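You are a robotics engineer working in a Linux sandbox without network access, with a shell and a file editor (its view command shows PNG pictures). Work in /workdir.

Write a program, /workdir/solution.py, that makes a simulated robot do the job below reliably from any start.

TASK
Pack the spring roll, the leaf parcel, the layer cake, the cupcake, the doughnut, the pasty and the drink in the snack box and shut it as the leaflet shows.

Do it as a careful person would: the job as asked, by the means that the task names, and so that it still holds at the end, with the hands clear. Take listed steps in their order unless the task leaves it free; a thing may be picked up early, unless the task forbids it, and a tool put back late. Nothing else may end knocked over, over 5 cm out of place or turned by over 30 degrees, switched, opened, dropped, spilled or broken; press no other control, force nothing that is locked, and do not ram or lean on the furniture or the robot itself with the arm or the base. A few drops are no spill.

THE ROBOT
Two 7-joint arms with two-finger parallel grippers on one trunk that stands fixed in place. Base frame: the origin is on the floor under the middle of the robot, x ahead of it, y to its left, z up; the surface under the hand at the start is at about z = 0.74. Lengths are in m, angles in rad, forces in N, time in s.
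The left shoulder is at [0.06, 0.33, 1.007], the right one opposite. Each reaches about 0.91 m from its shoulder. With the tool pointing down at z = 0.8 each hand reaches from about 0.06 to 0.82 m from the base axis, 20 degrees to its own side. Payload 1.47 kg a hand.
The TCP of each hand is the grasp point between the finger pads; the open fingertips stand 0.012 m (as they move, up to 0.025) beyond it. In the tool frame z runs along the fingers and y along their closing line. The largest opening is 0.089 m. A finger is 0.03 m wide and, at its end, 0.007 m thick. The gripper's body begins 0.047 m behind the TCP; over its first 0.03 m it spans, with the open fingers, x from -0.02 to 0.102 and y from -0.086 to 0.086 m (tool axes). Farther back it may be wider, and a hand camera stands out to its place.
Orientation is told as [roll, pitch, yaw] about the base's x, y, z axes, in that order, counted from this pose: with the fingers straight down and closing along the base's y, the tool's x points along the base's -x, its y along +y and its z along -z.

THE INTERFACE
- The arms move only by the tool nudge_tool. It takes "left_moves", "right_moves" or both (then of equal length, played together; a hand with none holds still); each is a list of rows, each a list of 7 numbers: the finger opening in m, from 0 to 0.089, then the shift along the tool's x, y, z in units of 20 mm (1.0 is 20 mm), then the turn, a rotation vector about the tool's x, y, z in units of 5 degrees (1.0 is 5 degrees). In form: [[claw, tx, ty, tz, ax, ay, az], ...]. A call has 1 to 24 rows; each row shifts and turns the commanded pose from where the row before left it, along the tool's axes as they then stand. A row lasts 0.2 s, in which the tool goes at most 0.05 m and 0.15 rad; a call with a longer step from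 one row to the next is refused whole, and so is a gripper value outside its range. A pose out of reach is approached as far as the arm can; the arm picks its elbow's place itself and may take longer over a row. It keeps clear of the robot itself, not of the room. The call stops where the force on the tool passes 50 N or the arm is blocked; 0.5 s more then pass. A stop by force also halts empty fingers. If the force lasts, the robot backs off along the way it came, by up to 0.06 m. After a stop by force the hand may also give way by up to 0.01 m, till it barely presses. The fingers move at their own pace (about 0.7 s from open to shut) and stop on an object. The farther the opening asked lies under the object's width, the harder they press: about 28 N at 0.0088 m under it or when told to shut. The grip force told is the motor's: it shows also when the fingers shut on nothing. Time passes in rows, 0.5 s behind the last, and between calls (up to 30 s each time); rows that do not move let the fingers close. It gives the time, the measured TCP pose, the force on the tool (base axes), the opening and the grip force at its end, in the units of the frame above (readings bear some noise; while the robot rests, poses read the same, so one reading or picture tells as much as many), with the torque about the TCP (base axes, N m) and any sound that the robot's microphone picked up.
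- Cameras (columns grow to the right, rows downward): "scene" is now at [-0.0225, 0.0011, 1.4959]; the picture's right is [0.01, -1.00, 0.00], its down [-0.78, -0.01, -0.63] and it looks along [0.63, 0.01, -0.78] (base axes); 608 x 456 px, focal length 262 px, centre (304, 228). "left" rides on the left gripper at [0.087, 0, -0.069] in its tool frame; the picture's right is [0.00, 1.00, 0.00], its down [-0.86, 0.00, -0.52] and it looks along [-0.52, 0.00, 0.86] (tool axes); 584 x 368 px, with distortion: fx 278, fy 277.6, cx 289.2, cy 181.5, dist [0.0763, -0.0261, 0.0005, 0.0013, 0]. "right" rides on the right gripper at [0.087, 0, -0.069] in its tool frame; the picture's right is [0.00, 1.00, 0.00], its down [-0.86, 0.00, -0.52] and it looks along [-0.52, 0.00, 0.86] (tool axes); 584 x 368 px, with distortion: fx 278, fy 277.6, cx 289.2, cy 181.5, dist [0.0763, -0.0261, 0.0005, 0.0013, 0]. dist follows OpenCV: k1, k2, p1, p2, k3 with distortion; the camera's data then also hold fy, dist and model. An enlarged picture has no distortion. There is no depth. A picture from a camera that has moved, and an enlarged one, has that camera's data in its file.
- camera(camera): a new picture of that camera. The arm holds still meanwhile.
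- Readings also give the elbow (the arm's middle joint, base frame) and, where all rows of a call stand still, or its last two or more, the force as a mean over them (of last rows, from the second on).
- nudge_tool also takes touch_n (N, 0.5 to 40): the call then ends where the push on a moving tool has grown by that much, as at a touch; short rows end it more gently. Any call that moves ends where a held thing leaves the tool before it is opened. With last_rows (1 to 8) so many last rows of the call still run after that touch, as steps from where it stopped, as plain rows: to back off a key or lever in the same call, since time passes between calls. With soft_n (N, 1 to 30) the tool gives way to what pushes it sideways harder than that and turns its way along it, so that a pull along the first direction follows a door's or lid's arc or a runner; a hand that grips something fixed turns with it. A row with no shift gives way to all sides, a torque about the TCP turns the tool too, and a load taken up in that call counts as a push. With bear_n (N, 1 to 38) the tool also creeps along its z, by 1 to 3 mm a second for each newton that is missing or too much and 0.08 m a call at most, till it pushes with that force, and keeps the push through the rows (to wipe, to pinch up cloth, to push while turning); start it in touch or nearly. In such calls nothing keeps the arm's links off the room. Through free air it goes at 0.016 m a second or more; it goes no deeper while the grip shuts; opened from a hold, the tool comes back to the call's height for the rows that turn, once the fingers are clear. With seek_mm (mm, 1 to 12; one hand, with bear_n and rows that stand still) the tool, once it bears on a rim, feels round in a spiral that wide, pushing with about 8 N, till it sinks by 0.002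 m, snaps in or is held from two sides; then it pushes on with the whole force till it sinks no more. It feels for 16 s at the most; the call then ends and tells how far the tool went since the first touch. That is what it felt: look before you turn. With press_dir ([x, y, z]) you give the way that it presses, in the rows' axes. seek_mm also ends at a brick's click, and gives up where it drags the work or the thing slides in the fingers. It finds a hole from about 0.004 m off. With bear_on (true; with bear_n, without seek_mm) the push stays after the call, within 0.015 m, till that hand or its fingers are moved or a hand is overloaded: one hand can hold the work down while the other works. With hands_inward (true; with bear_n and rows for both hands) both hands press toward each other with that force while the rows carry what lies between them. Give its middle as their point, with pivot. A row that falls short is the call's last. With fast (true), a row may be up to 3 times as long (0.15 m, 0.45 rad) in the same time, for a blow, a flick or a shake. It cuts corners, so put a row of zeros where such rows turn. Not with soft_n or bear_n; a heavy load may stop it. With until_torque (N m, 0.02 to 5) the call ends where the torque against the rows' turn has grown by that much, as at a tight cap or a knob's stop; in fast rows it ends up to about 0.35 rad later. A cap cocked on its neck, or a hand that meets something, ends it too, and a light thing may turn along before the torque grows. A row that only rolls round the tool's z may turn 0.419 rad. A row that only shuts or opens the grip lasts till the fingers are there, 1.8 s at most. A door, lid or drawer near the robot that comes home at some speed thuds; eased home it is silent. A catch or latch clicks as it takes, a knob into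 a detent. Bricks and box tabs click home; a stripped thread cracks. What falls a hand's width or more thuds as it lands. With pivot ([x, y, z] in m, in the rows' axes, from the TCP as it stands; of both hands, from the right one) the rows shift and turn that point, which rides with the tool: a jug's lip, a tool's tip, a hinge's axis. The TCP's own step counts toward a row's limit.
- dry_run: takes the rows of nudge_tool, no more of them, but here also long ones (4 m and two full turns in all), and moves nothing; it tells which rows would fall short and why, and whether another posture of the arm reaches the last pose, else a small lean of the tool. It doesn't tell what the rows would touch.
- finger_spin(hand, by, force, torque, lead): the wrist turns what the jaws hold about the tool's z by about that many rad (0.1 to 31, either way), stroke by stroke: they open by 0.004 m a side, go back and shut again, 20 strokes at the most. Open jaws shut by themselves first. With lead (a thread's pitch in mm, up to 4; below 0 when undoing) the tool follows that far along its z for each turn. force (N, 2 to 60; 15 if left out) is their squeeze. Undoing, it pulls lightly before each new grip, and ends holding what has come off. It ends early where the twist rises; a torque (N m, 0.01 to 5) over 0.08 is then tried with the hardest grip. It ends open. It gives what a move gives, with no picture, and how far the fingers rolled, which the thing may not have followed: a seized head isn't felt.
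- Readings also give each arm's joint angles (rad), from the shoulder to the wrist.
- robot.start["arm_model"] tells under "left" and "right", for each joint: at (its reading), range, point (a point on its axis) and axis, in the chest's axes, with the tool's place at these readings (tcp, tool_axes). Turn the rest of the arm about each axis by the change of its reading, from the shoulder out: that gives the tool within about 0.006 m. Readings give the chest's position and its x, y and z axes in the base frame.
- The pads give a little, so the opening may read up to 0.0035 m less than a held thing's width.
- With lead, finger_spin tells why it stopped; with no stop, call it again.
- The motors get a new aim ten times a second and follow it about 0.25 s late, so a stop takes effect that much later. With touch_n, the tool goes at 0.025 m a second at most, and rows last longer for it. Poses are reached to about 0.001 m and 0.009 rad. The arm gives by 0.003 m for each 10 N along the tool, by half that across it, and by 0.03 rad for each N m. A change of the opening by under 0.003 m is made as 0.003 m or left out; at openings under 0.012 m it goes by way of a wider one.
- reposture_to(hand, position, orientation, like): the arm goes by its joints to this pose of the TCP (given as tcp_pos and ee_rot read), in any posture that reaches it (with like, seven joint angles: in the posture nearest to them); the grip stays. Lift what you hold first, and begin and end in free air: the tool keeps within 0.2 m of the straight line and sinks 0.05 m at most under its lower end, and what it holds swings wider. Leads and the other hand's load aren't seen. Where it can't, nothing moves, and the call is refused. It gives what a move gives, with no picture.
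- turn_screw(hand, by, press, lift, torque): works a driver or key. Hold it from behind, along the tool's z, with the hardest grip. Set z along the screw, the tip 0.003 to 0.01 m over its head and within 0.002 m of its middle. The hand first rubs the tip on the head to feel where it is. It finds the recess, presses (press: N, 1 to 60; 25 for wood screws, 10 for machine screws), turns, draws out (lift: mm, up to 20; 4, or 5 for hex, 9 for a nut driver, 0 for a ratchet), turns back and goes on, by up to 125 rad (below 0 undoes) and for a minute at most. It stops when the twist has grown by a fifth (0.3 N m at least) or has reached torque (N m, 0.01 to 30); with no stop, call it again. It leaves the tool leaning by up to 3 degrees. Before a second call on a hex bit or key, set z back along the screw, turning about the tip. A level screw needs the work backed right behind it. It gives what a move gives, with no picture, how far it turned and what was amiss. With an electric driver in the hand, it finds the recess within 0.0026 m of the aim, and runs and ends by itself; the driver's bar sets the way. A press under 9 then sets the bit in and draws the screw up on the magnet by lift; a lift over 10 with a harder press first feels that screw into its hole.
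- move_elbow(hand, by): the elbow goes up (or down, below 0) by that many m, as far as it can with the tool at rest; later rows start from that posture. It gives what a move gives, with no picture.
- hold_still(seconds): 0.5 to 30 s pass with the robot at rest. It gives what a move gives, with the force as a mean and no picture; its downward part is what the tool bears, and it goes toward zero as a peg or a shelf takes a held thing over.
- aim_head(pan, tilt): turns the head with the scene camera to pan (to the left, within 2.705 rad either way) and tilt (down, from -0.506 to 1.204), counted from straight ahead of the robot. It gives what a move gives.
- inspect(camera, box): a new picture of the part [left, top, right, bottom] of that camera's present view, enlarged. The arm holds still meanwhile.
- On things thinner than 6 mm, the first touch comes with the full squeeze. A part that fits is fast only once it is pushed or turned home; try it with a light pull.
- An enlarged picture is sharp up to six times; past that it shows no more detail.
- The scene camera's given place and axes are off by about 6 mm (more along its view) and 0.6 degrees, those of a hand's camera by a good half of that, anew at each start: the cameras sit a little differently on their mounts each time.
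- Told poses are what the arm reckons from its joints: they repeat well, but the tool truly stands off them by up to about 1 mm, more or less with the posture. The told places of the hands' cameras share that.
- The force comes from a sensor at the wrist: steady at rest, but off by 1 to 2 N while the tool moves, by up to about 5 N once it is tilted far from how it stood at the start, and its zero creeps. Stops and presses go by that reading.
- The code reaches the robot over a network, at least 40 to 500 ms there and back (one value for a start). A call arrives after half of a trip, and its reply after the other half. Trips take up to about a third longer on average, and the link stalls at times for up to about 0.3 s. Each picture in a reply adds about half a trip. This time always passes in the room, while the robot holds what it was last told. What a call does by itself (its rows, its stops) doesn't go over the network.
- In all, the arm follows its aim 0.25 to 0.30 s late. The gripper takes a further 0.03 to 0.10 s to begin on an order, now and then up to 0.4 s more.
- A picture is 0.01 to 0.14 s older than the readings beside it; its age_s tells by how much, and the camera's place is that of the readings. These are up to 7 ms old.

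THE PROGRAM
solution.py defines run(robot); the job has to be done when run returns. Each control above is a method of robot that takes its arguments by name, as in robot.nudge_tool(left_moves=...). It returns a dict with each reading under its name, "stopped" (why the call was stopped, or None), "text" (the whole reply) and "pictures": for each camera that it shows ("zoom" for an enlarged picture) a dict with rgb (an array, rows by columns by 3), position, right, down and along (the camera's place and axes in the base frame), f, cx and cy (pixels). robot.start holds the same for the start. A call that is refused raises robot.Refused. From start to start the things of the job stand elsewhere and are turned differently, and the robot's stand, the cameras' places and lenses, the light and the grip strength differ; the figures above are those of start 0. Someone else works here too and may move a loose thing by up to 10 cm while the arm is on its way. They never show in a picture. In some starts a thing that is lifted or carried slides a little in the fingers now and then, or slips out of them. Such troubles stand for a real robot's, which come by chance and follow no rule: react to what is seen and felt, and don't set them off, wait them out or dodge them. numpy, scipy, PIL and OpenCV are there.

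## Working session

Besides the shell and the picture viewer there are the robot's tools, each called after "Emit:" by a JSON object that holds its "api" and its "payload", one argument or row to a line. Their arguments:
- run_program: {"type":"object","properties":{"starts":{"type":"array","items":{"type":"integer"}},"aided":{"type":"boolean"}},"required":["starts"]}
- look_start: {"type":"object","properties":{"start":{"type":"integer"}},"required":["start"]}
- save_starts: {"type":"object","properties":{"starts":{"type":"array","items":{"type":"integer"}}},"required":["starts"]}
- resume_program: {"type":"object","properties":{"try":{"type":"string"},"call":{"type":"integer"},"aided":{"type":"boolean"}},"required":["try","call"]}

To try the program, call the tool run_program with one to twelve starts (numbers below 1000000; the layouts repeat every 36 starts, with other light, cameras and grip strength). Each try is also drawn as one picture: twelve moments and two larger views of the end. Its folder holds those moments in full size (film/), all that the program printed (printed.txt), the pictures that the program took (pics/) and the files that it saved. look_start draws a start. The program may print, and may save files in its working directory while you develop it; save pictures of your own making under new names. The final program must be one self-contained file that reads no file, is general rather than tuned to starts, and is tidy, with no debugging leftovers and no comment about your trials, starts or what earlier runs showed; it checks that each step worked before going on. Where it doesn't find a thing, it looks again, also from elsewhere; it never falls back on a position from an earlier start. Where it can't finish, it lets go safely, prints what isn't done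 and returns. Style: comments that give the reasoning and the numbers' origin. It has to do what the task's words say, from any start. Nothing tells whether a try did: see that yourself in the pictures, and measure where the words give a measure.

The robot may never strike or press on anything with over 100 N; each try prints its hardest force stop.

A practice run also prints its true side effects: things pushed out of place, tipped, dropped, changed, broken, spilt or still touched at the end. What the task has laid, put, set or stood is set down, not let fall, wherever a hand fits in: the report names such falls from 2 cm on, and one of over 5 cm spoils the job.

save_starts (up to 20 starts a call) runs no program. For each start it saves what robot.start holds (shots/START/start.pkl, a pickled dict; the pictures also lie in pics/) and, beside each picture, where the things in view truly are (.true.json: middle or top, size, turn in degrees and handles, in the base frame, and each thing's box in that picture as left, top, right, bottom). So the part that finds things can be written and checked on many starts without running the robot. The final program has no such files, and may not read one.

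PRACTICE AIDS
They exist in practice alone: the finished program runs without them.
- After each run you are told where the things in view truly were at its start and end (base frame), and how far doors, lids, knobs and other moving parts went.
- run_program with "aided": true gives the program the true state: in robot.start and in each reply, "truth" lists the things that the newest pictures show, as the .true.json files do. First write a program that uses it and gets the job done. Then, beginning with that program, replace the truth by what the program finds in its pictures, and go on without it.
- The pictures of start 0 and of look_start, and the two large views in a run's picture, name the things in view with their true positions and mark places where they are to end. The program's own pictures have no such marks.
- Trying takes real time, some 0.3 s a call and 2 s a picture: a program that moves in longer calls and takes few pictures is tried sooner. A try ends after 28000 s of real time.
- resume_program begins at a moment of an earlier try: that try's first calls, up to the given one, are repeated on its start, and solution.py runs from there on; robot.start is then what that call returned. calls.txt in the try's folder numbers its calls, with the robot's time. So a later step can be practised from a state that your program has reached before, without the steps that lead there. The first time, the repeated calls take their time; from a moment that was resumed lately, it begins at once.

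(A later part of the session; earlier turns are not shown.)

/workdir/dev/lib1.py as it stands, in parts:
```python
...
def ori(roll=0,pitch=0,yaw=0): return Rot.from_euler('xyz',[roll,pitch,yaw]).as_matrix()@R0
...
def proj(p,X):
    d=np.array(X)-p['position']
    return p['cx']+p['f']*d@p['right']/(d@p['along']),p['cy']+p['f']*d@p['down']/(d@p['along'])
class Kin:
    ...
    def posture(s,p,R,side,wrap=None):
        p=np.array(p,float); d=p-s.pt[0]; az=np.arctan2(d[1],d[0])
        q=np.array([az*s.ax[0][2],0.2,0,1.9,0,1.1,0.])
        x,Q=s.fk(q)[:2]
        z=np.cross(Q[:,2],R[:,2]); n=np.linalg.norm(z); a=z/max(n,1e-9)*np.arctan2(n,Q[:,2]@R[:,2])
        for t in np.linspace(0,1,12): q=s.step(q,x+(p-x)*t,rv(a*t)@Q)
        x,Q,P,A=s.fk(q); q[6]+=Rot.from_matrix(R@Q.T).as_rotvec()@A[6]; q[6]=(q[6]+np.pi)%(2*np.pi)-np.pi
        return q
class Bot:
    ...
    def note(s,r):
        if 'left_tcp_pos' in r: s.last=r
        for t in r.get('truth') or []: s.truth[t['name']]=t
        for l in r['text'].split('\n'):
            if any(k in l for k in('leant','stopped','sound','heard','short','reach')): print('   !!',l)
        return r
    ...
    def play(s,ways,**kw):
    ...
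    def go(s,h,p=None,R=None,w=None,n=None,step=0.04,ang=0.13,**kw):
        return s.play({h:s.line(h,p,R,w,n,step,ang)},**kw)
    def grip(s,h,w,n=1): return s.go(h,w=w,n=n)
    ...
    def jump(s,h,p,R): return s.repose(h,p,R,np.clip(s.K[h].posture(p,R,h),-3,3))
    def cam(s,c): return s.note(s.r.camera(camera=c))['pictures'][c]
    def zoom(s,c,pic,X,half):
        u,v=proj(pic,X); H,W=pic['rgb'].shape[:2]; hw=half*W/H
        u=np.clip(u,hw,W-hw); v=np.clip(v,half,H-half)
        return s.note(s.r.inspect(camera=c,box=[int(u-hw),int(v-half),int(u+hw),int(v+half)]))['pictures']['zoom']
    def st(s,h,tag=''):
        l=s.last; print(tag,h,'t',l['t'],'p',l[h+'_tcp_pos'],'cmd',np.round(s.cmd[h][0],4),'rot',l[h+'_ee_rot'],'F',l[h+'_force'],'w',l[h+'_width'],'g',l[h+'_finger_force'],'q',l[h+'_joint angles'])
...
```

Emit:
{"api": "run_program", "payload": {
  "starts": [0],
  "aided": true
}}

```text
start 0: the program ran to its end; ended at 174 s after 120 calls; force stops 0; side effects: none; picture: runs/006_start0/film.png
truly, at the start (base frame, m): snack box inside top [0.559, 0.01, 0.742], turned -90.0 degrees; leaf parcel middle [0.616, -0.289, 0.752], turned 133.0 degrees; layer cake middle [0.405, 0.012, 0.752], turned -6.0 degrees; cupcake middle [0.68, 0.166, 0.759], turned 106.0 degrees; doughnut middle [0.412, 0.246, 0.751], turned 123.0 degrees; pasty middle [0.771, 0.176, 0.75], turned -172.0 degrees; drink middle [0.583, 0.369, 0.76], turned -113.0 degrees; snack box middle [0.555, 0.01, 0.741], turned -90.0 degrees; snack box left lid wing middle [0.629, 0.135, 0.886], turned to 0.0 degrees (shut 90.0, open 0.0); snack box left wall top middle [0.555, 0.114, 0.811], turned to 90.0 degrees (shut 90.0, open 0.0); snack box left front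 ear middle [0.515, 0.114, 0.774], turned to 89.6 degrees (shut 90.0, open 0.0); snack box tuck flap middle [0.629, 0.01, 0.988], turned to 0.0 degrees (shut 90.0, open 0.0); snack box left outer wall middle [0.555, 0.116, 0.776], turned to 89.6 degrees (shut 90.0, open 0.0); snack box left inner wall middle [0.555, 0.111, 0.776], turned to 90.0 degrees (shut 90.0, open 0.0); snack box right wall top middle [0.555, -0.094, 0.811], turned to 90.0 degrees (shut 90.0, open 0.0); snack box right lid wing middle [0.629, -0.115, 0.886], turned to 0.0 degrees (shut 90.0, open 0.0)
truly, at the end (base frame, m): snack box inside top [0.559, 0.01, 0.742], turned -90.0 degrees; leaf parcel middle [0.616, -0.289, 0.752], turned 133.0 degrees; layer cake middle [0.405, 0.012, 0.752], turned -6.0 degrees; cupcake middle [0.68, 0.166, 0.759], turned 106.0 degrees; doughnut middle [0.412, 0.246, 0.751], turned 122.0 degrees; pasty middle [0.771, 0.176, 0.75], turned -172.0 degrees; drink middle [0.583, 0.369, 0.76], turned -113.0 degrees; snack box middle [0.555, 0.01, 0.741], turned -90.0 degrees; snack box right lid wing middle [0.629, -0.115, 0.886], turned to 0.0 degrees (shut 90.0, open 0.0); long white divider middle [0.565, 0.505, 0.768], turned -90.0 degrees; long white divider middle [0.525, 0.505, 0.768], turned -90.0 degrees; snack box leaflet middle [0.813, -0.359, 0.873], turned -85.0 degrees; clear gift box lid middle [0.685, 0.505, 0.771], turned -90.0 degrees; snack box left lid wing middle [0.629, 0.135, 0.886], turned to 0.0 degrees (shut 90.0, open 0.0); snack box right wall top middle [0.555, -0.094, 0.811], turned to 90.0 degrees (shut 90.0, open 0.0); short teal divider middle [0.485, 0.505, 0.768], turned -90.0 degrees
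truly, parts that move: snack box left lid wing turns from 90 (shut) to 0 (open) degrees: 0 at the start, 0 to 0 on the way, 0 at the end; snack box left wall top turns from 90 (shut) to 0 (open) degrees: 90 at the start, 90 to 90 on the way, 90 at the end; snack box left front ear turns from 90 (shut) to 0 (open) degrees: 89.6 at the start, 89.6 to 89.6 on the way, 89.6 at the end; snack box tuck flap turns from 90 (shut) to 0 (open) degrees: 0 at the start, 0 to 0 on the way, 0 at the end; snack box left outer wall turns from 90 (shut) to 0 (open) degrees: 89.6 at the start, 89.6 to 89.6 on the way, 89.6 at the end; snack box left inner wall turns from 90 (shut) to 0 (open) degrees: 90 at the start, 90 to 90 on the way, 90 at the end; snack box right wall top turns from 90 (shut) to 0 (open) degrees: 90 at the start, 90 to 90 on the way, 90 at the end; snack box right lid wing turns from 90 (shut) to 0 (open) degrees: 0 at the start, 0 to 0 on the way, 0 at the end
0002, 1.0069]
chest axes: [[1.0, 0.0, 0.0], [0.0, 1.0, 0.0], [0.0, 0.0, 1.0]]
head pan, tilt: [0.199, 0.75]
stopped in row 6 (left hand): the force on the tool changed by as much as was asked; the commanded pose now lies on the row's line, as far along as the tool got
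doughnut ask 0.0550 (0.0547, 0.2) 0.0547 0.1 [0.0, 0.2, 0.1]
doughnut ask 0.0530 (0.0531, 0.5) 0.0531 0.6 [-0.1, 0.1, 0.1]
   !! stopped in row 1 (left hand): the held thing left the tool; the commanded pose is now the measured one
doughnut ask 0.0520 (0.0509, 5.6) 0.0525 0.4 [-0.1, 0.0, 0.0]
doughnut ask 0.0510 (0.0509, 1.6) 0.0509 1.0 [0.2, 0.0, 0.8]
doughnut ask 0.0500 (0.0504, 1.7) 0.0504 1.1 [-0.1, 0.1, 0.8]
lifted [-0.3, 0.0, -0.3] 0.0504 0.9
{'name': 'doughnut', 'centre': [0.413, 0.246, 0.783], 'size': [0.054, 0.054, 0.021], 'yaw': 122.0, 'tilt': 0, 'foot_top_z': [0.772, 0.794]}
drink ask 0.0560 (0.0563, 0.0) 0.0563 0.1 [-0.2, 0.1, 0.0]
drink ask 0.0540 (0.0544, 0.4) 0.0544 0.1 [-0.1, 0.1, 0.2]
   !! stopped in row 2 (left hand): the held thing left the tool; the commanded pose is now the measured one
drink ask 0.0530 (0.0544, 22.5) 0.0544 26.8 [-0.2, 0.1, 0.1]
drink ask 0.0520 (0.0544, 17.9) 0.0544 17.6 [-0.2, 0.2, 0.3]
drink ask 0.0510 (0.0544, 17.9) 0.0544 17.3 [-0.3, 0.2, 0.3]
drink ask 0.0490 (0.0544, 16.3) 0.0544 16.0 [-0.3, 0.3, 0.0]
lifted [0.1, 0.0, -0.8] 0.0544 16.7
{'name': 'drink', 'centre': [0.582, 0.369, 0.792], 'size': [0.055, 0.055, 0.04], 'yaw': -113.0, 'tilt': 0, 'foot_top_z': [0.772, 0.812]}
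layer cake ask 0.0310 (0.0312, 0.1) 0.0312 0.1 [-0.2, 0.1, 0.1]
layer cake ask 0.0290 (0.0296, 1.0) 0.0296 0.5 [-0.2, 0.2, 0.6]
layer cake ask 0.0280 (0.028, 1.0) 0.028 1.0 [-0.3, 0.2, 0.8]
layer cake ask 0.0270 (0.0275, 1.6) 0.0275 0.8 [-0.2, 0.3, 1.1]
layer cake ask 0.0260 (0.0269, 2.6) 0.0269 1.9 [-0.5, -0.1, 3.2]
lifted [-0.1, 0.0, 0.1] 0.0264 1.8
{'name': 'layer cake', 'centre': [0.405, 0.012, 0.784], 'size': [0.056, 0.03, 0.024], 'yaw': -6.0, 'tilt': 0, 'foot_top_z': [0.772, 0.796]}
leaf parcel ask 0.0310 (0.0312, 0.1) 0.0312 0.1 [0.0, 0.3, 0.3]
leaf parcel ask 0.0290 (0.0296, 0.7) 0.0296 0.8 [-0.1, 0.4, 0.3]
leaf parcel ask 0.0280 (0.0288, 2.8) 0.0288 2.4 [0.1, 0.1, 0.5]
leaf parcel ask 0.0270 (0.0288, 4.6) 0.0288 4.4 [-0.4, 0.3, 0.6]
leaf parcel ask 0.0260 (0.0285, 5.0) 0.0285 5.0 [-0.3, 0.2, 0.4]
lifted [-0.2, 0.3, 0.0] 0.0285 4.8
{'name': 'leaf parcel', 'centre': [0.616, -0.289, 0.786], 'size': [0.07, 0.03, 0.025], 'yaw': 133.0, 'tilt': 0, 'foot_top_z': [0.773, 0.798]}
```

```bash
cd /workdir; grep touch runs/006_start0/printed.txt | cut -c1-160; cd dev; cat > v1.py <<'E'
from lib1 import *
o=pickle.load(open('../runs/006_start0/grip.pkl','rb'))
ims=[]
for k in [0,2,3,4]:
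    z,(p,R),w=o[k]
    # resample on the tool's middle plane, 0.25 mm a pixel
    a,bz=np.meshgrid(np.arange(-0.11,0.11,0.0004),np.arange(-0.13,0.04,0.0004))
    ax=R[:,1] if k<4 else R[:,0]
    X=p+a[...,None]*ax+bz[...,None]*R[:,2]
    u,v=proj(z,X)
    im=cv2.remap(z['rgb'],u.astype('f'),v.astype('f'),cv2.INTER_LINEAR)
    im=(255*(im/255.)**0.6).astype('u1')
    for g in range(-100,101,20):
        x=int((g/1000+0.11)/0.0004); im[:,x]=im[:,x]*0.6+np.array([100,0,0]); cv2.putText(im,str(g),(x,12),0,0.35,(255,0,0))
    for g in range(-120,41,20):
        y=min(int((g/1000+0.13)/0.0004),im.shape[0]-1); im[y]=im[y]*0.6+np.array([100,0,0]); cv2.putText(im,str(g),(0,y),0,0.35,(255,0,0))
    ims.append(im)
W=np.vstack([np.hstack(ims[:2]),np.hstack(ims[2:])])
z=o[5][0]['rgb']; W=np.hstack([W,np.pad(z,((0,W.shape[0]-z.shape[0]),(0,0),(0,0)))])
cv2.imwrite('../pics/a.png',W[...,::-1])
E
python3 v1.py
```

```text
touch left t 26.5 p [0.32, 0.1301, 0.7521] cmd [0.32   0.1301 0.7521] rot [-0.001, 0.002, 0.3] F [-0.2, -0.1, 0.9] w 0.0888 g 0.0 q [0.663, 0.049, -0.007, 2.759
touch left t 30.8 p [0.3202, 0.13, 0.7608] cmd [0.3202 0.13   0.7608] rot [-0.001, 0.002, 0.3] F [-0.3, -0.1, 0.4] w 0.06 g 0.0 q [0.658, 0.014, -0.003, 2.759, 
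touch left t 34.9 p [0.3199, 0.1298, 0.7648] cmd [0.3199 0.1298 0.7648] rot [-0.001, 0.002, 0.298] F [-0.1, 0.1, 0.1] w 0.0301 g 0.0 q [0.658, -0.002, -0.002, 2
touch left t 38.8 p [0.3198, 0.1298, 0.7639] cmd [0.3198 0.1298 0.7639] rot [-0.001, 0.002, 0.298] F [-0.3, 0.0, 0.6] w 0.0 g 22.2 q [0.656, 0.0, 0.0, 2.761, 0.
```

View /workdir/pics/a.png

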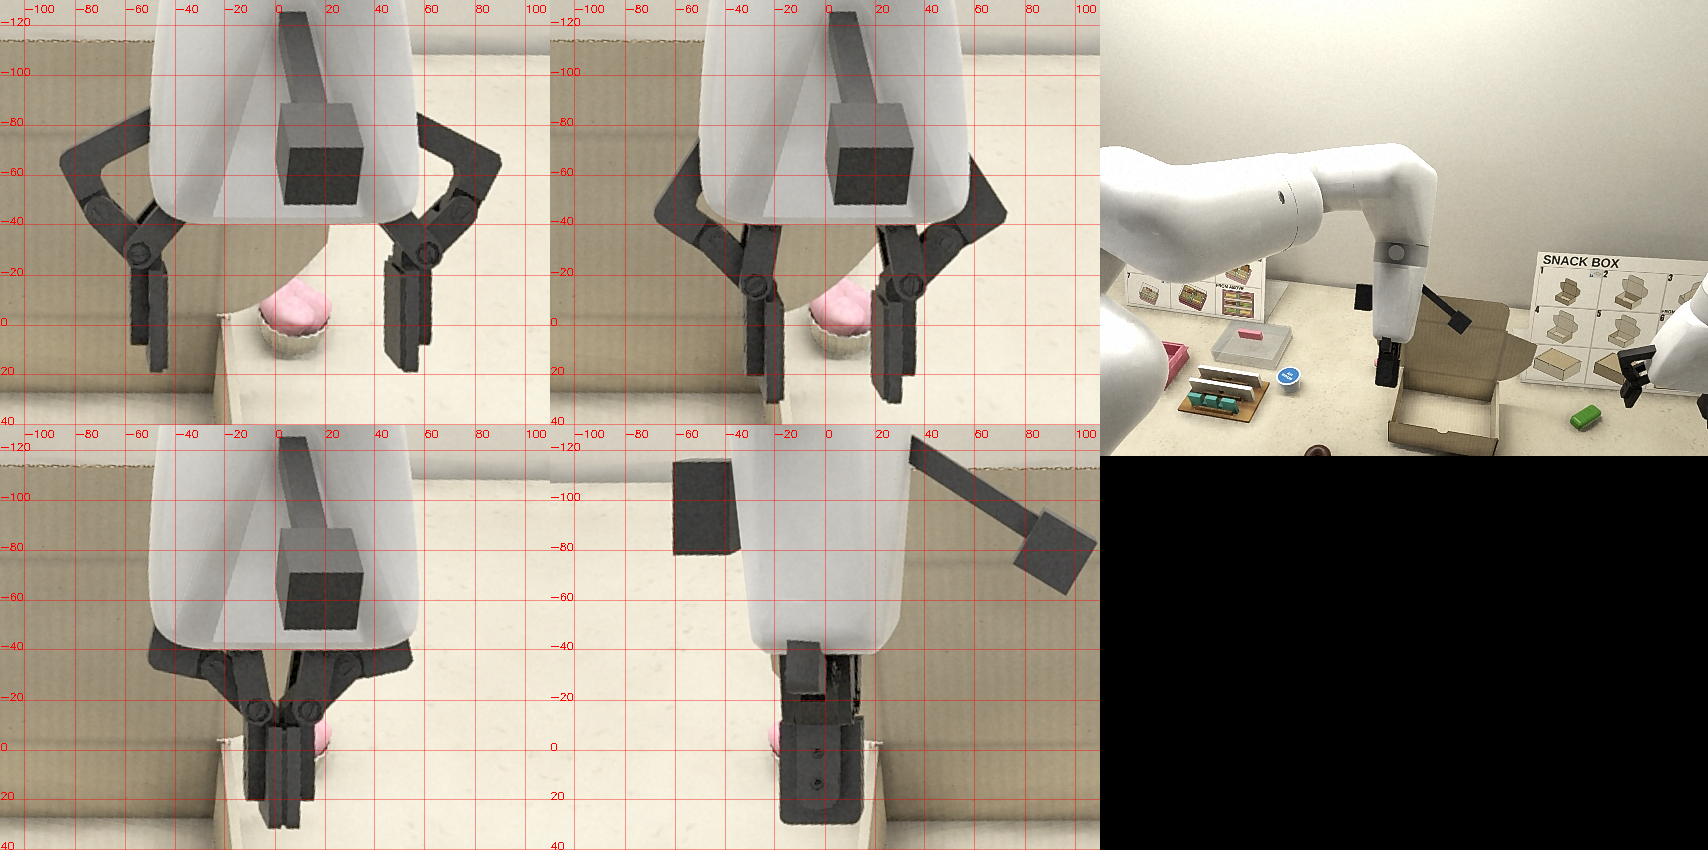

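```bash
cd /workdir/dev; cat >> lib1.py <<'E'
def frame(z,y):
    z=np.array(z,float); z/=np.linalg.norm(z); y=np.array(y,float); y-=z*(y@z); y/=np.linalg.norm(y)
    return np.c_[np.cross(y,z),y,z]
def tip(w): return np.interp(w,[0,0.03,0.045,0.06,0.075,0.089],[0.024,0.0248,0.0233,0.0208,0.017,0.012])
def angs(b,tag,cams=('scene',)):
    for k in list(b.truth):
        if 'now' in b.truth[k]: del b.truth[k]
    for c in cams: b.cam(c)
    g=lambda n:b.truth.get('snack box '+n,{}).get('now')
    print(tag,'lid',g('lid'),'flap',g('tuck flap'),'LW',g('left lid wing'),'RW',g('right lid wing'),'front',g('front wall'),'back',g('back wall'),'box',b.truth['snack box']['centre'],b.truth['snack box']['yaw'],b.truth['snack box']['tilt'],'F',b.last['left_force'],b.last['right_force'])
E
cat > e3.py <<'E'
def run(robot):
    b=Bot(robot)
    b.go('right',[0.42,-0.28,1.05],ori())
    B=np.array([0.555,0.01,0.74])
    C=B+[0.074,0.0975,0.165]
    def wing(th,r=0.05,tau=55*D,w=0.0):
        o=np.array([-np.sin(th*D),np.cos(th*D),0]); n=np.array([np.cos(th*D),np.sin(th*D),0])
        return C+o*r,frame(-o*np.sin(tau)-[0,0,np.cos(tau)],n),w
    p,R,_=wing(0,0.11)
    print(b.K['left'].posture(p,R,'left'))
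    b.jump('left',p,R); b.st('left')
    b.go('left',wing(0)[0],w=0.03); b.grip('left',0.0); angs(b,'gripped'); b.st('left')
    cur=0
    for th in [30,60,90,110,130]:
        b.play({'left':[wing(t) for t in np.arange(cur,th+1,5)]}); angs(b,'held %d'%th); b.st('left')
        b.grip('left',0.03); b.go('left',wing(th,0.11)[0]); angs(b,'free')
        b.note(robot.hold_still(seconds=5)); angs(b,'free 5s',('scene','left'))
        cur=b.truth['snack box left lid wing']['now']
        b.go('left',*wing(cur,0.11)[:2]); b.go('left',wing(cur)[0]); b.grip('left',0.0); cur=int(cur/5)*5
    b.grip('left',0.03); b.go('left',wing(cur,0.13)[0])
E
cat lib1.py e3.py > ../solution.py
```

```text
(no output)
```

Emit:
{"api": "run_program", "payload": {
  "starts": [0],
  "aided": true
}}

```text
start 0: the program ran to its end; ended at 121 s after 63 calls; force stops 0; side effects: none; picture: runs/007_start0/film.png
truly, at the start (base frame, m): snack box inside top [0.559, 0.01, 0.742], turned -90.0 degrees; leaf parcel middle [0.616, -0.289, 0.752], turned 133.0 degrees; layer cake middle [0.405, 0.012, 0.752], turned -6.0 degrees; cupcake middle [0.68, 0.166, 0.759], turned 106.0 degrees; doughnut middle [0.412, 0.246, 0.751], turned 123.0 degrees; pasty middle [0.771, 0.176, 0.75], turned -172.0 degrees; drink middle [0.583, 0.369, 0.76], turned -113.0 degrees; snack box middle [0.555, 0.01, 0.741], turned -90.0 degrees; snack box left lid wing middle [0.629, 0.135, 0.886], turned to 0.0 degrees (shut 90.0, open 0.0); snack box left wall top middle [0.555, 0.114, 0.811], turned to 90.0 degrees (shut 90.0, open 0.0); snack box left front ear middle [0.515, 0.114, 0.774], turned to 89.6 degrees (shut 90.0, open 0.0); snack box tuck flap middle [0.629, 0.01, 0.988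], turned to 0.0 degrees (shut 90.0, open 0.0); snack box left outer wall middle [0.555, 0.116, 0.776], turned to 89.6 degrees (shut 90.0, open 0.0); snack box left inner wall middle [0.555, 0.111, 0.776], turned to 90.0 degrees (shut 90.0, open 0.0); snack box right wall top middle [0.555, -0.094, 0.811], turned to 90.0 degrees (shut 90.0, open 0.0); snack box right lid wing middle [0.629, -0.115, 0.886], turned to 0.0 degrees (shut 90.0, open 0.0)
truly, at the end (base frame, m): snack box inside top [0.651, -0.133, 0.742], turned -38.0 degrees; leaf parcel middle [0.616, -0.289, 0.752], turned 133.0 degrees; layer cake middle [0.405, 0.012, 0.752], turned -6.0 degrees; cupcake middle [0.68, 0.166, 0.759], turned 106.0 degrees; doughnut middle [0.412, 0.246, 0.751], turned 123.0 degrees; pasty middle [0.771, 0.176, 0.75], turned -172.0 degrees; drink middle [0.583, 0.369, 0.76], turned -113.0 degrees; snack box middle [0.649, -0.136, 0.741], turned -38.0 degrees; snack box left lid wing middle [0.593, -0.005, 0.886], turned to 1.4 degrees (shut 90.0, open 0.0); long white divider middle [0.565, 0.505, 0.768], turned -90.0 degrees; clear gift box lid middle [0.685, 0.505, 0.771], turned -90.0 degrees; long white divider middle [0.525, 0.505, 0.768], turned -90.0 degrees; snack box left wall top middle [0.567, -0.072, 0.811], turned to 89.9 degrees (shut 90.0, open 0.0); snack box lid middle [0.692, -0.081, 0.883], turned to 1.4 degrees (shut 90.0, open 0.0); divider rack middle [0.525, 0.505, 0.75], turned -90.0 degrees; short teal divider middle [0.485, 0.505, 0.768], turned -90.0 degrees
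truly, parts that move: snack box left lid wing turns from 90 (shut) to 0 (open) degrees: 0 at the start, -0.2 to 9 on the way, 1.4 at the end; snack box left wall top turns from 90 (shut) to 0 (open) degrees: 90 at the start, 89.9 to 90 on the way, 89.9 at the end; snack box left front ear turns from 90 (shut) to 0 (open) degrees: 89.6 at the start, 89.6 to 89.6 on the way, 89.6 at the end; snack box tuck flap turns from 90 (shut) to 0 (open) degrees: 0 at the start, 0 to 0 on the way, 0 at the end; snack box left outer wall turns from 90 (shut) to 0 (open) degrees: 89.6 at the start, 89.6 to 89.6 on the way, 89.6 at the end; snack box left inner wall turns from 90 (shut) to 0 (open) degrees: 90 at the start, 89.9 to 90 on the way, 89.9 at the end; snack box right wall top turns from 90 (shut) to 0 (open) degrees: 90 at the start, 90 to 90 on the way, 90 at the end; snack box right lid wing turns from 90 (shut) to 0 (open) degrees: 0 at the start, 0 to 0 on the way, 0 at the end
.611, -0.015, 0.741] -61.0 0 F [0.4, -1.8, 1.8] [-0.3, 0.0, 0.2]
free 5s lid -0.2 flap -0.0 LW 1.0 RW None front None back 90.1 box [0.611, -0.015, 0.741] -61.0 0 F [0.4, -1.9, 1.7] [-0.1, 0.1, 0.0]
held 60 lid 1.1 flap 0.0 LW 1.5 RW None front None back 90.1 box [0.607, -0.048, 0.741] -53.0 0 F [1.3, -2.4, 1.5] [-0.4, -0.2, -0.1]
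 left t 31.8 p [0.5855, 0.1317, 0.904] cmd [0.5857 0.1325 0.905 ] rot [0.009, -0.958, -0.532] F [1.3, -2.4, 1.5] w 0.0 g 22.5 q [0.182, 0.162, 0.202, 2.192, 2.597, 0.187, 0.422]
free lid 1.1 flap 0.0 LW 1.5 RW None front None back 90.1 box [0.608, -0.059, 0.741] -50.0 0 F [1.3, -2.5, 1.7] [-0.4, -0.2, 0.4]
free 5s lid 1.1 flap 0.0 LW 1.5 RW None front None back 90.1 box [0.608, -0.059, 0.741] -50.0 0 F [1.2, -2.4, 1.7] [-0.2, -0.3, 0.4]
held 90 lid 1.0 flap 0.0 LW 1.6 RW None front None back 90.1 box [0.616, -0.079, 0.741] -50.0 0 F [0.8, -1.3, 1.1] [-0.3, 0.1, 0.0]
 left t 53.1 p [0.5782, 0.1062, 0.9036] cmd [0.579  0.1075 0.905 ] rot [-0.006, -0.958, 0.006] F [0.8, -1.3, 1.1] w 0.0 g 22.8 q [1.674, 0.698, -1.199, 2.011, 3.005, -0.077, 0.972]
free lid 0.9 flap 0.0 LW 0.9 RW None front None back 90.1 box [0.625, -0.092, 0.741] -47.0 0 F [1.6, -2.5, 0.9] [-0.4, -0.3, 0.0]
free 5s lid 0.9 flap 0.0 LW 0.9 RW None front None back 90.1 box [0.625, -0.092, 0.741] -47.0 0 F [1.7, -2.3, 0.7] [-0.5, -0.1, 0.2]
held 110 lid 1.4 flap 0.0 LW 2.6 RW None front 90.0 back 90.1 box [0.627, -0.097, 0.741] -51.0 0 F [0.7, -0.7, 1.0] [-0.4, 0.0, 0.0]
 left t 76.0 p [0.5821, 0.089, 0.903] cmd [0.582  0.0904 0.905 ] rot [-0.005, -0.958, 0.362] F [0.7, -0.7, 1.0] w 0.0 g 22.4 q [1.471, 0.862, -0.909, 1.665, 2.641, -0.541, 1.651]
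free lid 1.5 flap 0.0 LW 1.5 RW None front None back 90.1 box [0.634, -0.112, 0.741] -49.0 0 F [1.5, -2.0, 0.2] [-0.3, -0.1, 0.1]
free 5s lid 1.5 flap 0.0 LW 1.5 RW None front 90.0 back 90.1 box [0.634, -0.112, 0.741] -49.0 0 F [1.4, -1.8, 0.1] [-0.3, -0.1, 0.5]
held 130 lid 1.3 flap 0.0 LW 1.1 RW None front 90.0 back 90.1 box [0.64, -0.112, 0.741] -52.0 0 F [1.1, -1.4, -1.2] [-0.4, -0.2, 0.5]
 left t 100.6 p [0.5908, 0.0715, 0.9023] cmd [0.5907 0.0754 0.905 ] rot [-0.003, -0.963, 0.71] F [1.1, -1.4, -1.2] w 0.0 g 22.1 q [1.11, 1.087, -0.606, 1.033, 2.651, -1.098, 1.747]
free lid 3.7 flap 0.0 LW 9.0 RW None front 90.0 back 90.5 box [0.649, -0.135, 0.742] -39.0 1 F [0.0, 0.4, 0.1] [-0.2, 0.1, 0.4]
free 5s lid 3.7 flap 0.0 LW 8.9 RW None front 90.0 back 90.5 box [0.649, -0.135, 0.742] -39.0 0 F [0.1, -0.1, 0.1] [-0.3, 0.2, 0.4]
```

```bash
cd /workdir; head -9 runs/007_start0/printed.txt | cut -c1-220
```

```text
[-0.21471221  0.53348774  0.11088576  1.70723131  0.95999426  1.25952346
  0.96802172]
 left t 7.3 p [0.6293, 0.2175, 0.9046] cmd [0.629  0.2175 0.905 ] rot [0.005, -0.956, -1.572] F [-0.2, -0.6, 1.5] w 0.0888 g 0.1 q [-0.188, 0.529, 0.08, 1.71, 0.974, 1.264, 0.96]
gripped lid 0.1 flap 0.0 LW -0.2 RW None front None back 90.0 box [0.555, 0.01, 0.741] -90.0 0 F [-0.4, -0.7, 1.5] [-0.3, 0.0, 0.0]
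 left t 10.1 p [0.6287, 0.1578, 0.9051] cmd [0.629  0.1575 0.905 ] rot [0.003, -0.96, -1.575] F [-0.4, -0.7, 1.5] w 0.0019 g 23.7 q [-0.112, 0.518, 0.124, 1.738, 1.016, 1.169, 1.0]
held 30 lid -0.3 flap 0.0 LW 1.0 RW None front None back 90.1 box [0.611, -0.015, 0.741] -61.0 0 F [0.6, -1.5, 1.8] [-0.3, 0.0, 0.1]
 left t 13.0 p [0.604, 0.1504, 0.9048] cmd [0.604  0.1508 0.905 ] rot [-0.004, -0.958, -1.044] F [0.6, -1.5, 1.8] w 0.0019 g 24.1 q [-0.035, 0.227, 0.19, 2.175, 1.518, 0.663, 0.979]
free lid -0.2 flap -0.0 LW 1.0 RW None front None back 90.1 box [0.611, -0.015, 0.741] -61.0 0 F [0.4, -1.8, 1.8] [-0.3, 0.0, 0.2]
free 5s lid -0.2 flap -0.0 LW 1.0 RW None front None back 90.1 box [0.611, -0.015, 0.741] -61.0 0 F [0.4, -1.9, 1.7] [-0.1, 0.1, 0.0]
```

View /workdir/runs/007_start0/film.png

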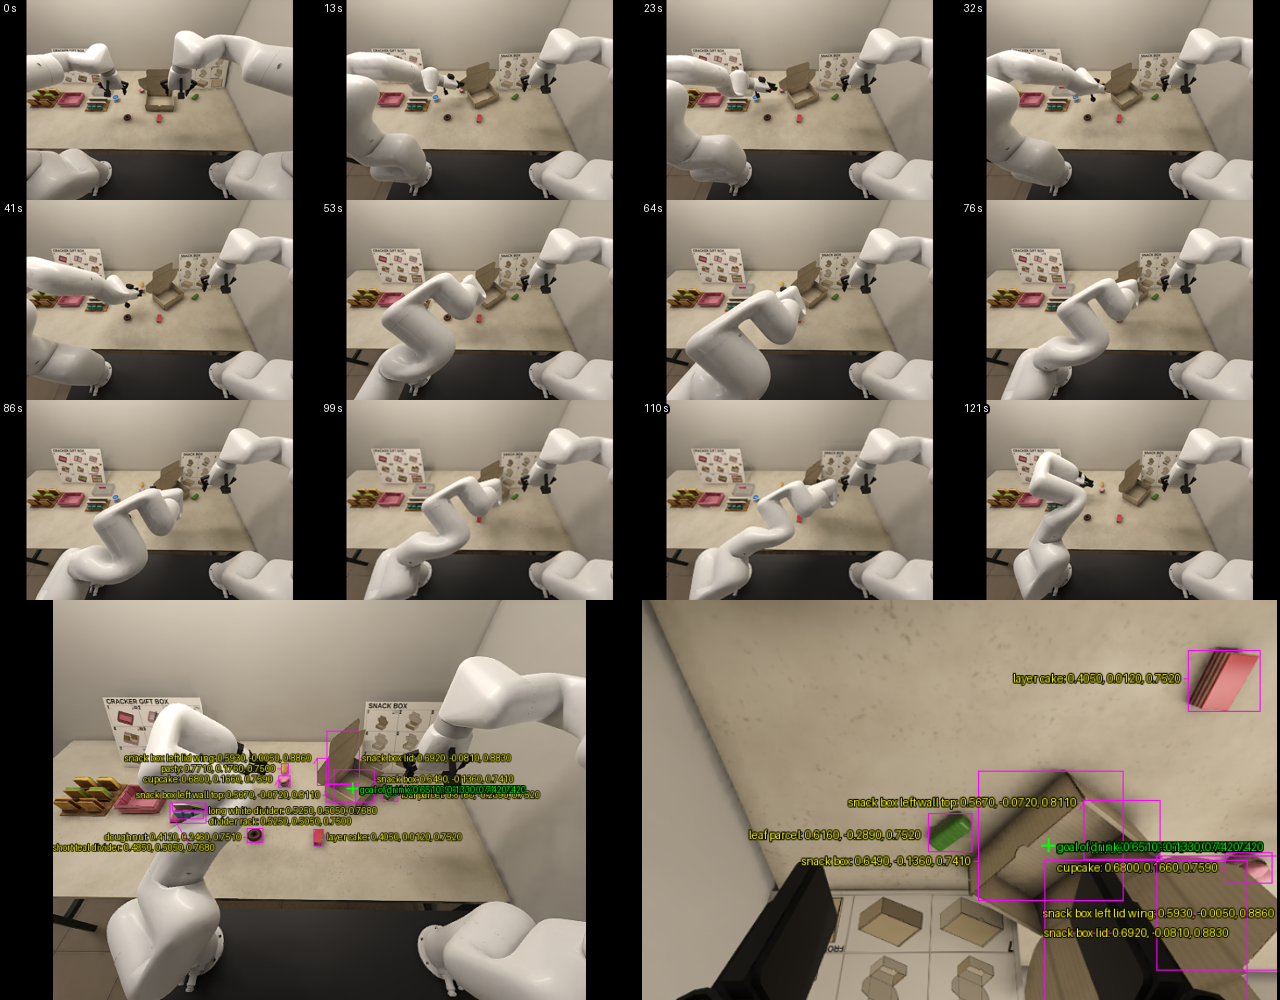

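```bash
cd /workdir/dev; cat > e3.py <<'E'
def run(robot):
    b=Bot(robot)
    B=np.array([0.555,0.01,0.74])
    def wing(th,r=0.05,tau=40*D,w=0.0,s=1):
        C=B+[0.074,0.0975*s,0.175]
        o=np.array([-np.sin(th*D),s*np.cos(th*D),0]); n=np.array([s*np.cos(th*D),np.sin(th*D),0])
        return C+o*r,frame(-o*np.sin(tau)-[0,0,np.cos(tau)],n),w
    b.go('right',[0.42,-0.28,1.05],ori())
    p,R,_=wing(0,0.11,s=-1); b.jump('right',p,R); b.go('right',wing(0,s=-1)[0],w=0.03); b.grip('right',0.0)
    p,R,_=wing(0,0.11)
    b.jump('left',p,R); b.st('left')
    b.go('left',wing(0)[0],w=0.03); b.grip('left',0.0); angs(b,'gripped'); b.st('left')
    cur=0
    for th in [10,30,60,90,115]:
        b.play({'left':[wing(t) for t in np.linspace(cur,th,10)]}); r=b.note(robot.hold_still(seconds=1)); print('T',r['left_ft_torque'],r['right_ft_torque']); angs(b,'held %d'%th)
        b.grip('left',0.05);  r=b.note(robot.hold_still(seconds=1)); print('T',r['left_ft_torque'],r['right_ft_torque']); b.go('left',wing(th,0.11)[0]); angs(b,'free')
        if th>80: b.note(robot.hold_still(seconds=20)); angs(b,'free 20s',('scene','left'))
        cur=b.truth['snack box left lid wing']['now']
        b.go('left',*wing(cur,0.11)[:2])
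        if th<115: b.go('left',wing(cur)[0]); b.grip('left',0.0)
    b.go('left',[0.5,0.15,1.08],ori(yaw=0))
    def flap(th,r=0.05,w=0.0):
        C=B+[0.074,0.04,0.216]
        o=np.array([-np.sin(th*D),0,np.cos(th*D)]); n=np.array([np.cos(th*D),0,np.sin(th*D)])
        return C+o*r,frame(-o*0.8+[0,-0.6,0],n),w
    p,R,_=flap(0,0.11); b.jump('left',p,R); b.st('left')
    b.go('left',flap(0)[0],w=0.03); b.grip('left',0.0); cur=0
    for th in [10,30,60,90]:
        b.play({'left':[flap(t) for t in np.linspace(cur,th,10)]}); r=b.note(robot.hold_still(seconds=1)); print('T',r['left_ft_torque'],r['right_ft_torque']); angs(b,'held %d'%th); b.st('left')
        b.grip('left',0.05);  r=b.note(robot.hold_still(seconds=1)); print('T',r['left_ft_torque'],r['right_ft_torque']); b.go('left',flap(th,0.11)[0]); angs(b,'free',('scene','left'))
        cur=b.truth['snack box tuck flap']['now']
        b.go('left',*flap(cur,0.11)[:2])
        if th<90: b.go('left',flap(cur)[0]); b.grip('left',0.0)
E
cat lib1.py e3.py > ../solution.py
```

```text
(no output)
```

Emit:
{"api": "run_program", "payload": {
  "starts": [0],
  "aided": true
}}

```text
start 0: the program ran to its end; ended at 202 s after 108 calls; force stops 0; side effects: snack box right dust is still touched; picture: runs/008_start0/film.png
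truly, at the start (base frame, m): snack box inside top [0.559, 0.01, 0.742], turned -90.0 degrees; leaf parcel middle [0.616, -0.289, 0.752], turned 133.0 degrees; layer cake middle [0.405, 0.012, 0.752], turned -6.0 degrees; cupcake middle [0.68, 0.166, 0.759], turned 106.0 degrees; doughnut middle [0.412, 0.246, 0.751], turned 123.0 degrees; pasty middle [0.771, 0.176, 0.75], turned -172.0 degrees; drink middle [0.583, 0.369, 0.76], turned -113.0 degrees; snack box middle [0.555, 0.01, 0.741], turned -90.0 degrees; snack box left lid wing middle [0.629, 0.135, 0.886], turned to 0.0 degrees (shut 90.0, open 0.0); snack box left wall top middle [0.555, 0.114, 0.811], turned to 90.0 degrees (shut 90.0, open 0.0); snack box left front ear middle [0.515, 0.114, 0.774], turned to 89.6 degrees (shut 90.0, open 0.0); snack box tuck flap middle [0.629, 0.01, 0.988], turned to 0.0 degrees (shut 90.0, open 0.0); snack box left outer wall middle [0.555, 0.116, 0.776], turned to 89.6 degrees (shut 90.0, open 0.0); snack box left inner wall middle [0.555, 0.111, 0.776], turned to 90.0 degrees (shut 90.0, open 0.0); snack box right wall top middle [0.555, -0.094, 0.811], turned to 90.0 degrees (shut 90.0, open 0.0); snack box right lid wing middle [0.629, -0.115, 0.886], turned to 0.0 degrees (shut 90.0, open 0.0)
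truly, at the end (base frame, m): spring roll middle [0.767, -0.047, 0.753], turned -1.0 degrees; snack box inside top [0.563, 0.015, 0.745], turned -92.0 degrees; leaf parcel middle [0.616, -0.289, 0.752], turned 133.0 degrees; layer cake middle [0.405, 0.012, 0.752], turned -6.0 degrees; cupcake middle [0.68, 0.166, 0.759], turned 106.0 degrees; doughnut middle [0.412, 0.246, 0.751], turned 123.0 degrees; pasty middle [0.771, 0.176, 0.75], turned -172.0 degrees; drink middle [0.583, 0.369, 0.76], turned -113.0 degrees; snack box middle [0.559, 0.016, 0.743], turned -92.0 degrees; snack box right lid wing middle [0.629, -0.115, 0.886], turned to -2.1 degrees (shut 90.0, open 0.0); snack box tuck flap middle [0.608, 0.009, 0.979], turned to 49.2 degrees (shut 90.0, open 0.0); snack box right wall top middle [0.555, -0.09, 0.811], turned to 89.7 degrees (shut 90.0, open 0.0); snack box lid middle [0.632, 0.01, 0.886], turned to -0.6 degrees (shut 90.0, open 0.0); snack box right back ear middle [0.595, -0.09, 0.775], turned to 89.6 degrees (shut 90.0, open 0.0); snack box right outer wall middle [0.555, -0.091, 0.776], turned to 89.6 degrees (shut 90.0, open 0.0); snack box right inner wall middle [0.556, -0.086, 0.777], turned to 89.7 degrees (shut 90.0, open 0.0)
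truly, parts that move: snack box left lid wing turns from 90 (shut) to 0 (open) degrees: 0 at the start, -0.4 to 89.1 on the way, 47.4 at the end; snack box left wall top turns from 90 (shut) to 0 (open) degrees: 90 at the start, 89.7 to 90 on the way, 89.7 at the end; snack box left front ear turns from 90 (shut) to 0 (open) degrees: 89.6 at the start, 89.6 to 89.6 on the way, 89.6 at the end; snack box tuck flap turns from 90 (shut) to 0 (open) degrees: 0 at the start, 0 to 89.7 on the way, 49.2 at the end; snack box left outer wall turns from 90 (shut) to 0 (open) degrees: 89.6 at the start, 89.6 to 89.6 on the way, 89.6 at the end; snack box left inner wall turns from 90 (shut) to 0 (open) degrees: 90 at the start, 89.7 to 90 on the way, 89.7 at the end; snack box right wall top turns from 90 (shut) to 0 (open) degrees: 90 at the start, 89.7 to 90 on the way, 89.7 at the end; snack box right lid wing turns from 90 (shut) to 0 (open) degrees: 0 at the start, -2.5 to 3.4 on the way, -2.1 at the end
nt None back None box [0.551, 0.007, 0.741] -87.0 0 F [0.6, -1.6, 1.4] [0.0, -1.2, 0.8]
free 20s lid -0.4 flap -0.0 LW 53.1 RW 2.4 front None back None box [0.551, 0.007, 0.741] -87.0 0 F [1.1, -1.5, 1.4] [0.0, -1.2, 1.0]
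 left t 139.8 p [0.6293, 0.0501, 1.0656] cmd [0.629 0.05  1.066] rot [0.002, -0.646, -1.571] F [-0.5, -0.6, 1.7] w 0.0499 g 0.1 q [0.216, 0.382, 0.047, 1.412, 0.644, 1.234, 1.646]
T [0.24, 0.1, 0.05] [0.04, -0.05, 0.07]
held 10 lid -0.1 flap 9.7 LW 47.9 RW 0.1 front None back None box [0.556, 0.01, 0.741] -90.0 0 F [0.3, -1.3, 1.4] [-0.3, -0.8, 1.3]
 left t 147.1 p [0.6202, 0.0502, 1.0047] cmd [0.6203 0.05   1.0052] rot [0.215, -0.633, -1.695] F [0.3, -1.3, 1.4] w 0.0019 g 24.5 q [0.239, 0.278, 0.075, 1.751, 0.726, 0.88, 1.417]
T [0.24, 0.01, 0.03] [0.05, 0.03, 0.07]
free lid -0.4 flap 0.7 LW 47.9 RW 2.5 front None back None box [0.551, 0.007, 0.741] -87.0 0 F [-0.3, -1.4, 0.9] [0.1, -1.1, 0.8]
T [0.34, 0.28, 0.11] [0.11, -0.03, 0.09]
held 30 lid 0.0 flap 29.1 LW 47.7 RW -0.0 front None back None box [0.557, 0.01, 0.741] -90.0 0 F [0.3, 1.0, 2.0] [0.4, -3.4, 0.8]
 left t 162.5 p [0.6045, 0.0498, 0.9994] cmd [0.604  0.05   0.9993] rot [0.617, -0.548, -1.923] F [0.3, 1.0, 2.0] w 0.0019 g 24.3 q [0.26, 0.122, 0.161, 2.053, 1.004, 0.457, 0.997]
T [0.34, 0.16, 0.05] [0.07, 0.03, 0.07]
free lid -0.4 flap 13.0 LW 47.7 RW 2.7 front None back None box [0.551, 0.006, 0.741] -87.0 0 F [0.4, -1.6, 1.7] [-0.2, -1.7, 1.1]
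T [0.39, 0.38, 0.21] [0.0, -0.07, 0.07]
held 60 lid -0.0 flap 59.3 LW 47.5 RW 0.1 front None back None box [0.556, 0.01, 0.742] -90.0 0 F [1.2, -0.7, 1.9] [-0.3, -2.5, 0.9]
 left t 178.3 p [0.5848, 0.0498, 0.981] cmd [0.5857 0.05   0.981 ] rot [1.129, -0.307, -2.14] F [1.2, -0.7, 1.9] w 0.0019 g 24.2 q [0.257, 0.086, 0.23, 2.166, 2.452, 0.312, -0.679]
T [0.33, 0.26, 0.19] [-0.06, 0.01, 0.08]
free lid -0.3 flap 30.9 LW 47.5 RW 1.5 front None back None box [0.553, 0.008, 0.741] -88.0 0 F [1.1, -2.3, 1.6] [0.0, -1.1, 1.1]
T [0.42, 0.24, 0.33] [-0.41, -0.03, 0.08]
held 90 lid -0.0 flap 89.7 LW 47.4 RW 0.3 front None back None box [0.555, 0.01, 0.742] -90.0 1 F [1.0, -1.0, 3.2] [-0.3, -2.4, 1.0]
 left t 193.8 p [0.5789, 0.0492, 0.956] cmd [0.579 0.05  0.956] rot [1.567, 0.002, -2.211] F [1.0, -1.0, 3.2] w 0.0019 g 23.9 q [0.311, 0.178, 0.11, 2.424, 2.885, 1.038, -1.459]
T [0.18, 0.23, 0.27] [-0.13, -0.01, 0.08]
free lid -0.6 flap 49.2 LW 47.4 RW -2.5 front None back None box [0.56, 0.016, 0.744] -92.0 1 F [0.9, -2.7, 1.4] [0.0, -1.0, 1.0]
```

```bash
cd /workdir; head -34 runs/008_start0/printed.txt | cut -c1-200
```

```text
 left t 16.0 p [0.6292, 0.2179, 0.9145] cmd [0.629  0.2175 0.915 ] rot [0.002, -0.697, -1.571] F [-0.7, -0.6, 1.4] w 0.0888 g 0.1 q [-0.073, 0.44, 0.035, 1.719, 0.761, 1.148, 1.147]
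gripped lid -0.1 flap None LW -0.4 RW 0.1 front None back None box [0.555, 0.01, 0.741] -90.0 0 F [-0.5, -0.5, 1.4] [-0.1, -1.3, 0.6]
 left t 18.8 p [0.629, 0.1574, 0.9153] cmd [0.629  0.1575 0.915 ] rot [0.002, -0.698, -1.572] F [-0.5, -0.5, 1.4] w 0.0019 g 23.7 q [0.007, 0.44, 0.075, 1.73, 0.782, 1.066, 1.22]
T [0.25, 0.05, -0.06] [0.04, 0.05, 0.07]
held 10 lid -0.2 flap None LW 9.2 RW 0.2 front None back None box [0.555, 0.01, 0.741] -90.0 0 F [-0.3, -1.3, 1.7] [0.2, -0.6, 0.4]
T [0.24, 0.01, 0.03] [0.07, 0.05, 0.07]
free lid -0.2 flap None LW 0.7 RW 1.1 front None back None box [0.553, 0.009, 0.741] -89.0 0 F [0.1, -0.7, 1.4] [0.0, -1.3, 0.4]
T [0.31, 0.11, 0.02] [0.09, 0.03, 0.05]
held 30 lid -0.3 flap None LW 29.5 RW 0.1 front None back None box [0.555, 0.009, 0.741] -90.0 0 F [0.0, 1.1, 1.6] [0.2, -3.9, 0.6]
T [0.32, 0.14, 0.03] [0.06, 0.04, 0.08]
free lid -0.2 flap None LW 13.0 RW 2.2 front None back None box [0.551, 0.007, 0.741] -88.0 0 F [0.4, -1.3, 1.7] [-0.3, -1.3, 0.7]
T [0.26, 0.2, 0.13] [0.12, 0.04, 0.03]
held 60 lid -0.4 flap -0.0 LW 59.7 RW 0.3 front None back None box [0.555, 0.009, 0.741] -90.0 0 F [0.5, 0.5, 1.3] [0.2, -3.3, 0.4]
T [0.26, 0.22, 0.09] [0.08, 0.03, 0.06]
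free lid -0.3 flap None LW 30.9 RW 2.4 front None back None box [0.551, 0.007, 0.741] -88.0 0 F [0.4, -1.8, 1.0] [-0.1, -1.5, 0.6]
T [0.21, 0.08, 0.18] [0.2, 0.06, 0.08]
held 90 lid -0.4 flap -0.0 LW 89.0 RW 0.8 front None back None box [0.554, 0.008, 0.741] -89.0 0 F [0.9, -0.8, 3.2] [0.4, -1.9, 0.1]
T [0.21, 0.23, 0.15] [0.21, 0.05, 0.1]
free lid -0.5 flap None LW 48.1 RW 3.3 front None back None box [0.55, 0.005, 0.741] -87.0 0 F [1.2, -1.6, 0.9] [-0.3, -1.5, 0.8]
free 20s lid -0.5 flap -0.0 LW 48.1 RW 3.2 front None back None box [0.55, 0.005, 0.741] -87.0 0 F [1.4, -1.8, 0.9] [-0.4, -1.4, 1.0]
   !! left hand out of reach, approached as far as the arm can: row 4 (row 4: joint 1, 7 at its end (1 is at the shoulder); short by 0.005 m and 0.07 rad)
T [0.4, 0.27, -0.01] [0.14, 0.04, 0.06]
held 115 lid -0.5 flap -0.0 LW 63.0 RW 2.3 front None back None box [0.552, 0.007, 0.741] -88.0 0 F [0.9, -4.2, 1.5] [-0.2, 0.8, 1.7]
T [0.25, 0.26, 0.1] [0.1, 0.04, 0.06]
   !! left hand out of reach, approached as far as the arm can: row 1 (row 1: joint 1, 7 at its end (1 is at the shoulder); short by 0.011 m and 0.017 rad)
free lid -0.5 flap -0.0 LW 53.1 RW 2.4 front None back None box [0.551, 0.007, 0.741] -87.0 0 F [0.6, -1.6, 1.4] [0.0, -1.2, 0.8]
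free 20s lid -0.4 flap -0.0 LW 53.1 RW 2.4 front None back None box [0.551, 0.007, 0.741] -87.0 0 F [1.1, -1.5, 1.4] [0.0, -1.2, 1.0]
 left t 139.8 p [0.6293, 0.0501, 1.0656] cmd [0.629 0.05  1.066] rot [0.002, -0.646, -1.571] F [-0.5, -0.6, 1.7] w 0.0499 g 0.1 q [0.216, 0.382, 0.047, 1.412, 0.644, 1.234, 1.646]
T [0.24, 0.1, 0.05] [0.04, -0.05, 0.07]
held 10 lid -0.1 flap 9.7 LW 47.9 RW 0.1 front None back None box [0.556, 0.01, 0.741] -90.0 0 F [0.3, -1.3, 1.4] [-0.3, -0.8, 1.3]
 left t 147.1 p [0.6202, 0.0502, 1.0047] cmd [0.6203 0.05   1.0052] rot [0.215, -0.633, -1.695] F [0.3, -1.3, 1.4] w 0.0019 g 24.5 q [0.239, 0.278, 0.075, 1.751, 0.726, 0.88, 1.417]
T [0.24, 0.01, 0.03] [0.05, 0.03, 0.07]
free lid -0.4 flap 0.7 LW 47.9 RW 2.5 front None back None box [0.551, 0.007, 0.741] -87.0 0 F [-0.3, -1.4, 0.9] [0.1, -1.1, 0.8]
T [0.34, 0.28, 0.11] [0.11, -0.03, 0.09]
```

```bash
cd /workdir/dev; cat > e4.py <<'E'
def run(robot):
    b=Bot(robot); out=[]
    b.go('right',[0.42,-0.28,1.05],ori())
    for h,name in [('left','cupcake'),('left','doughnut'),('left','pasty'),('left','drink'),('right','spring roll'),('right','leaf parcel'),('right','layer cake')]:
        c=np.array(b.truth[name]['centre']); s=1 if h=='left' else -1
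        if name=='spring roll': b.jump('left',[0.4,0.2,1.05],ori())
        for R,d in [(ori(pitch=0.54,yaw=0.3*s),0.22),(ori(pitch=-0.4,yaw=0.6*s),0.22)]:
            al=R@np.array([-0.52,0,0.86]); p=c-al*d-R@np.array([0.087,0,-0.069])
            b.jump(h,p+[0,0,0.05],R); b.go(h,p)
            pic=b.cam(h); z=b.zoom(h,pic,c,45); out.append((name,pic,z,dict(b.truth[name])))
        b.go(h,p+[0,0,0.1])
    pickle.dump(out,open('items.pkl','wb'))
E
cat lib1.py e4.py > ../solution.py; cd ..; python3 - <<'E'
import json
for s in range(36):
    n=set()
    for c in ['scene','left','right']:
        for t in json.load(open(f'shots/{s}/pics/000_{c}.true.json'))['things']: n.add(t['name'])
    if all(k in n for k in ['spring roll','leaf parcel','layer cake','cupcake','doughnut','pasty','drink']): print(s,end=' ')
E
```

```text
2 3 8 13 32 
```

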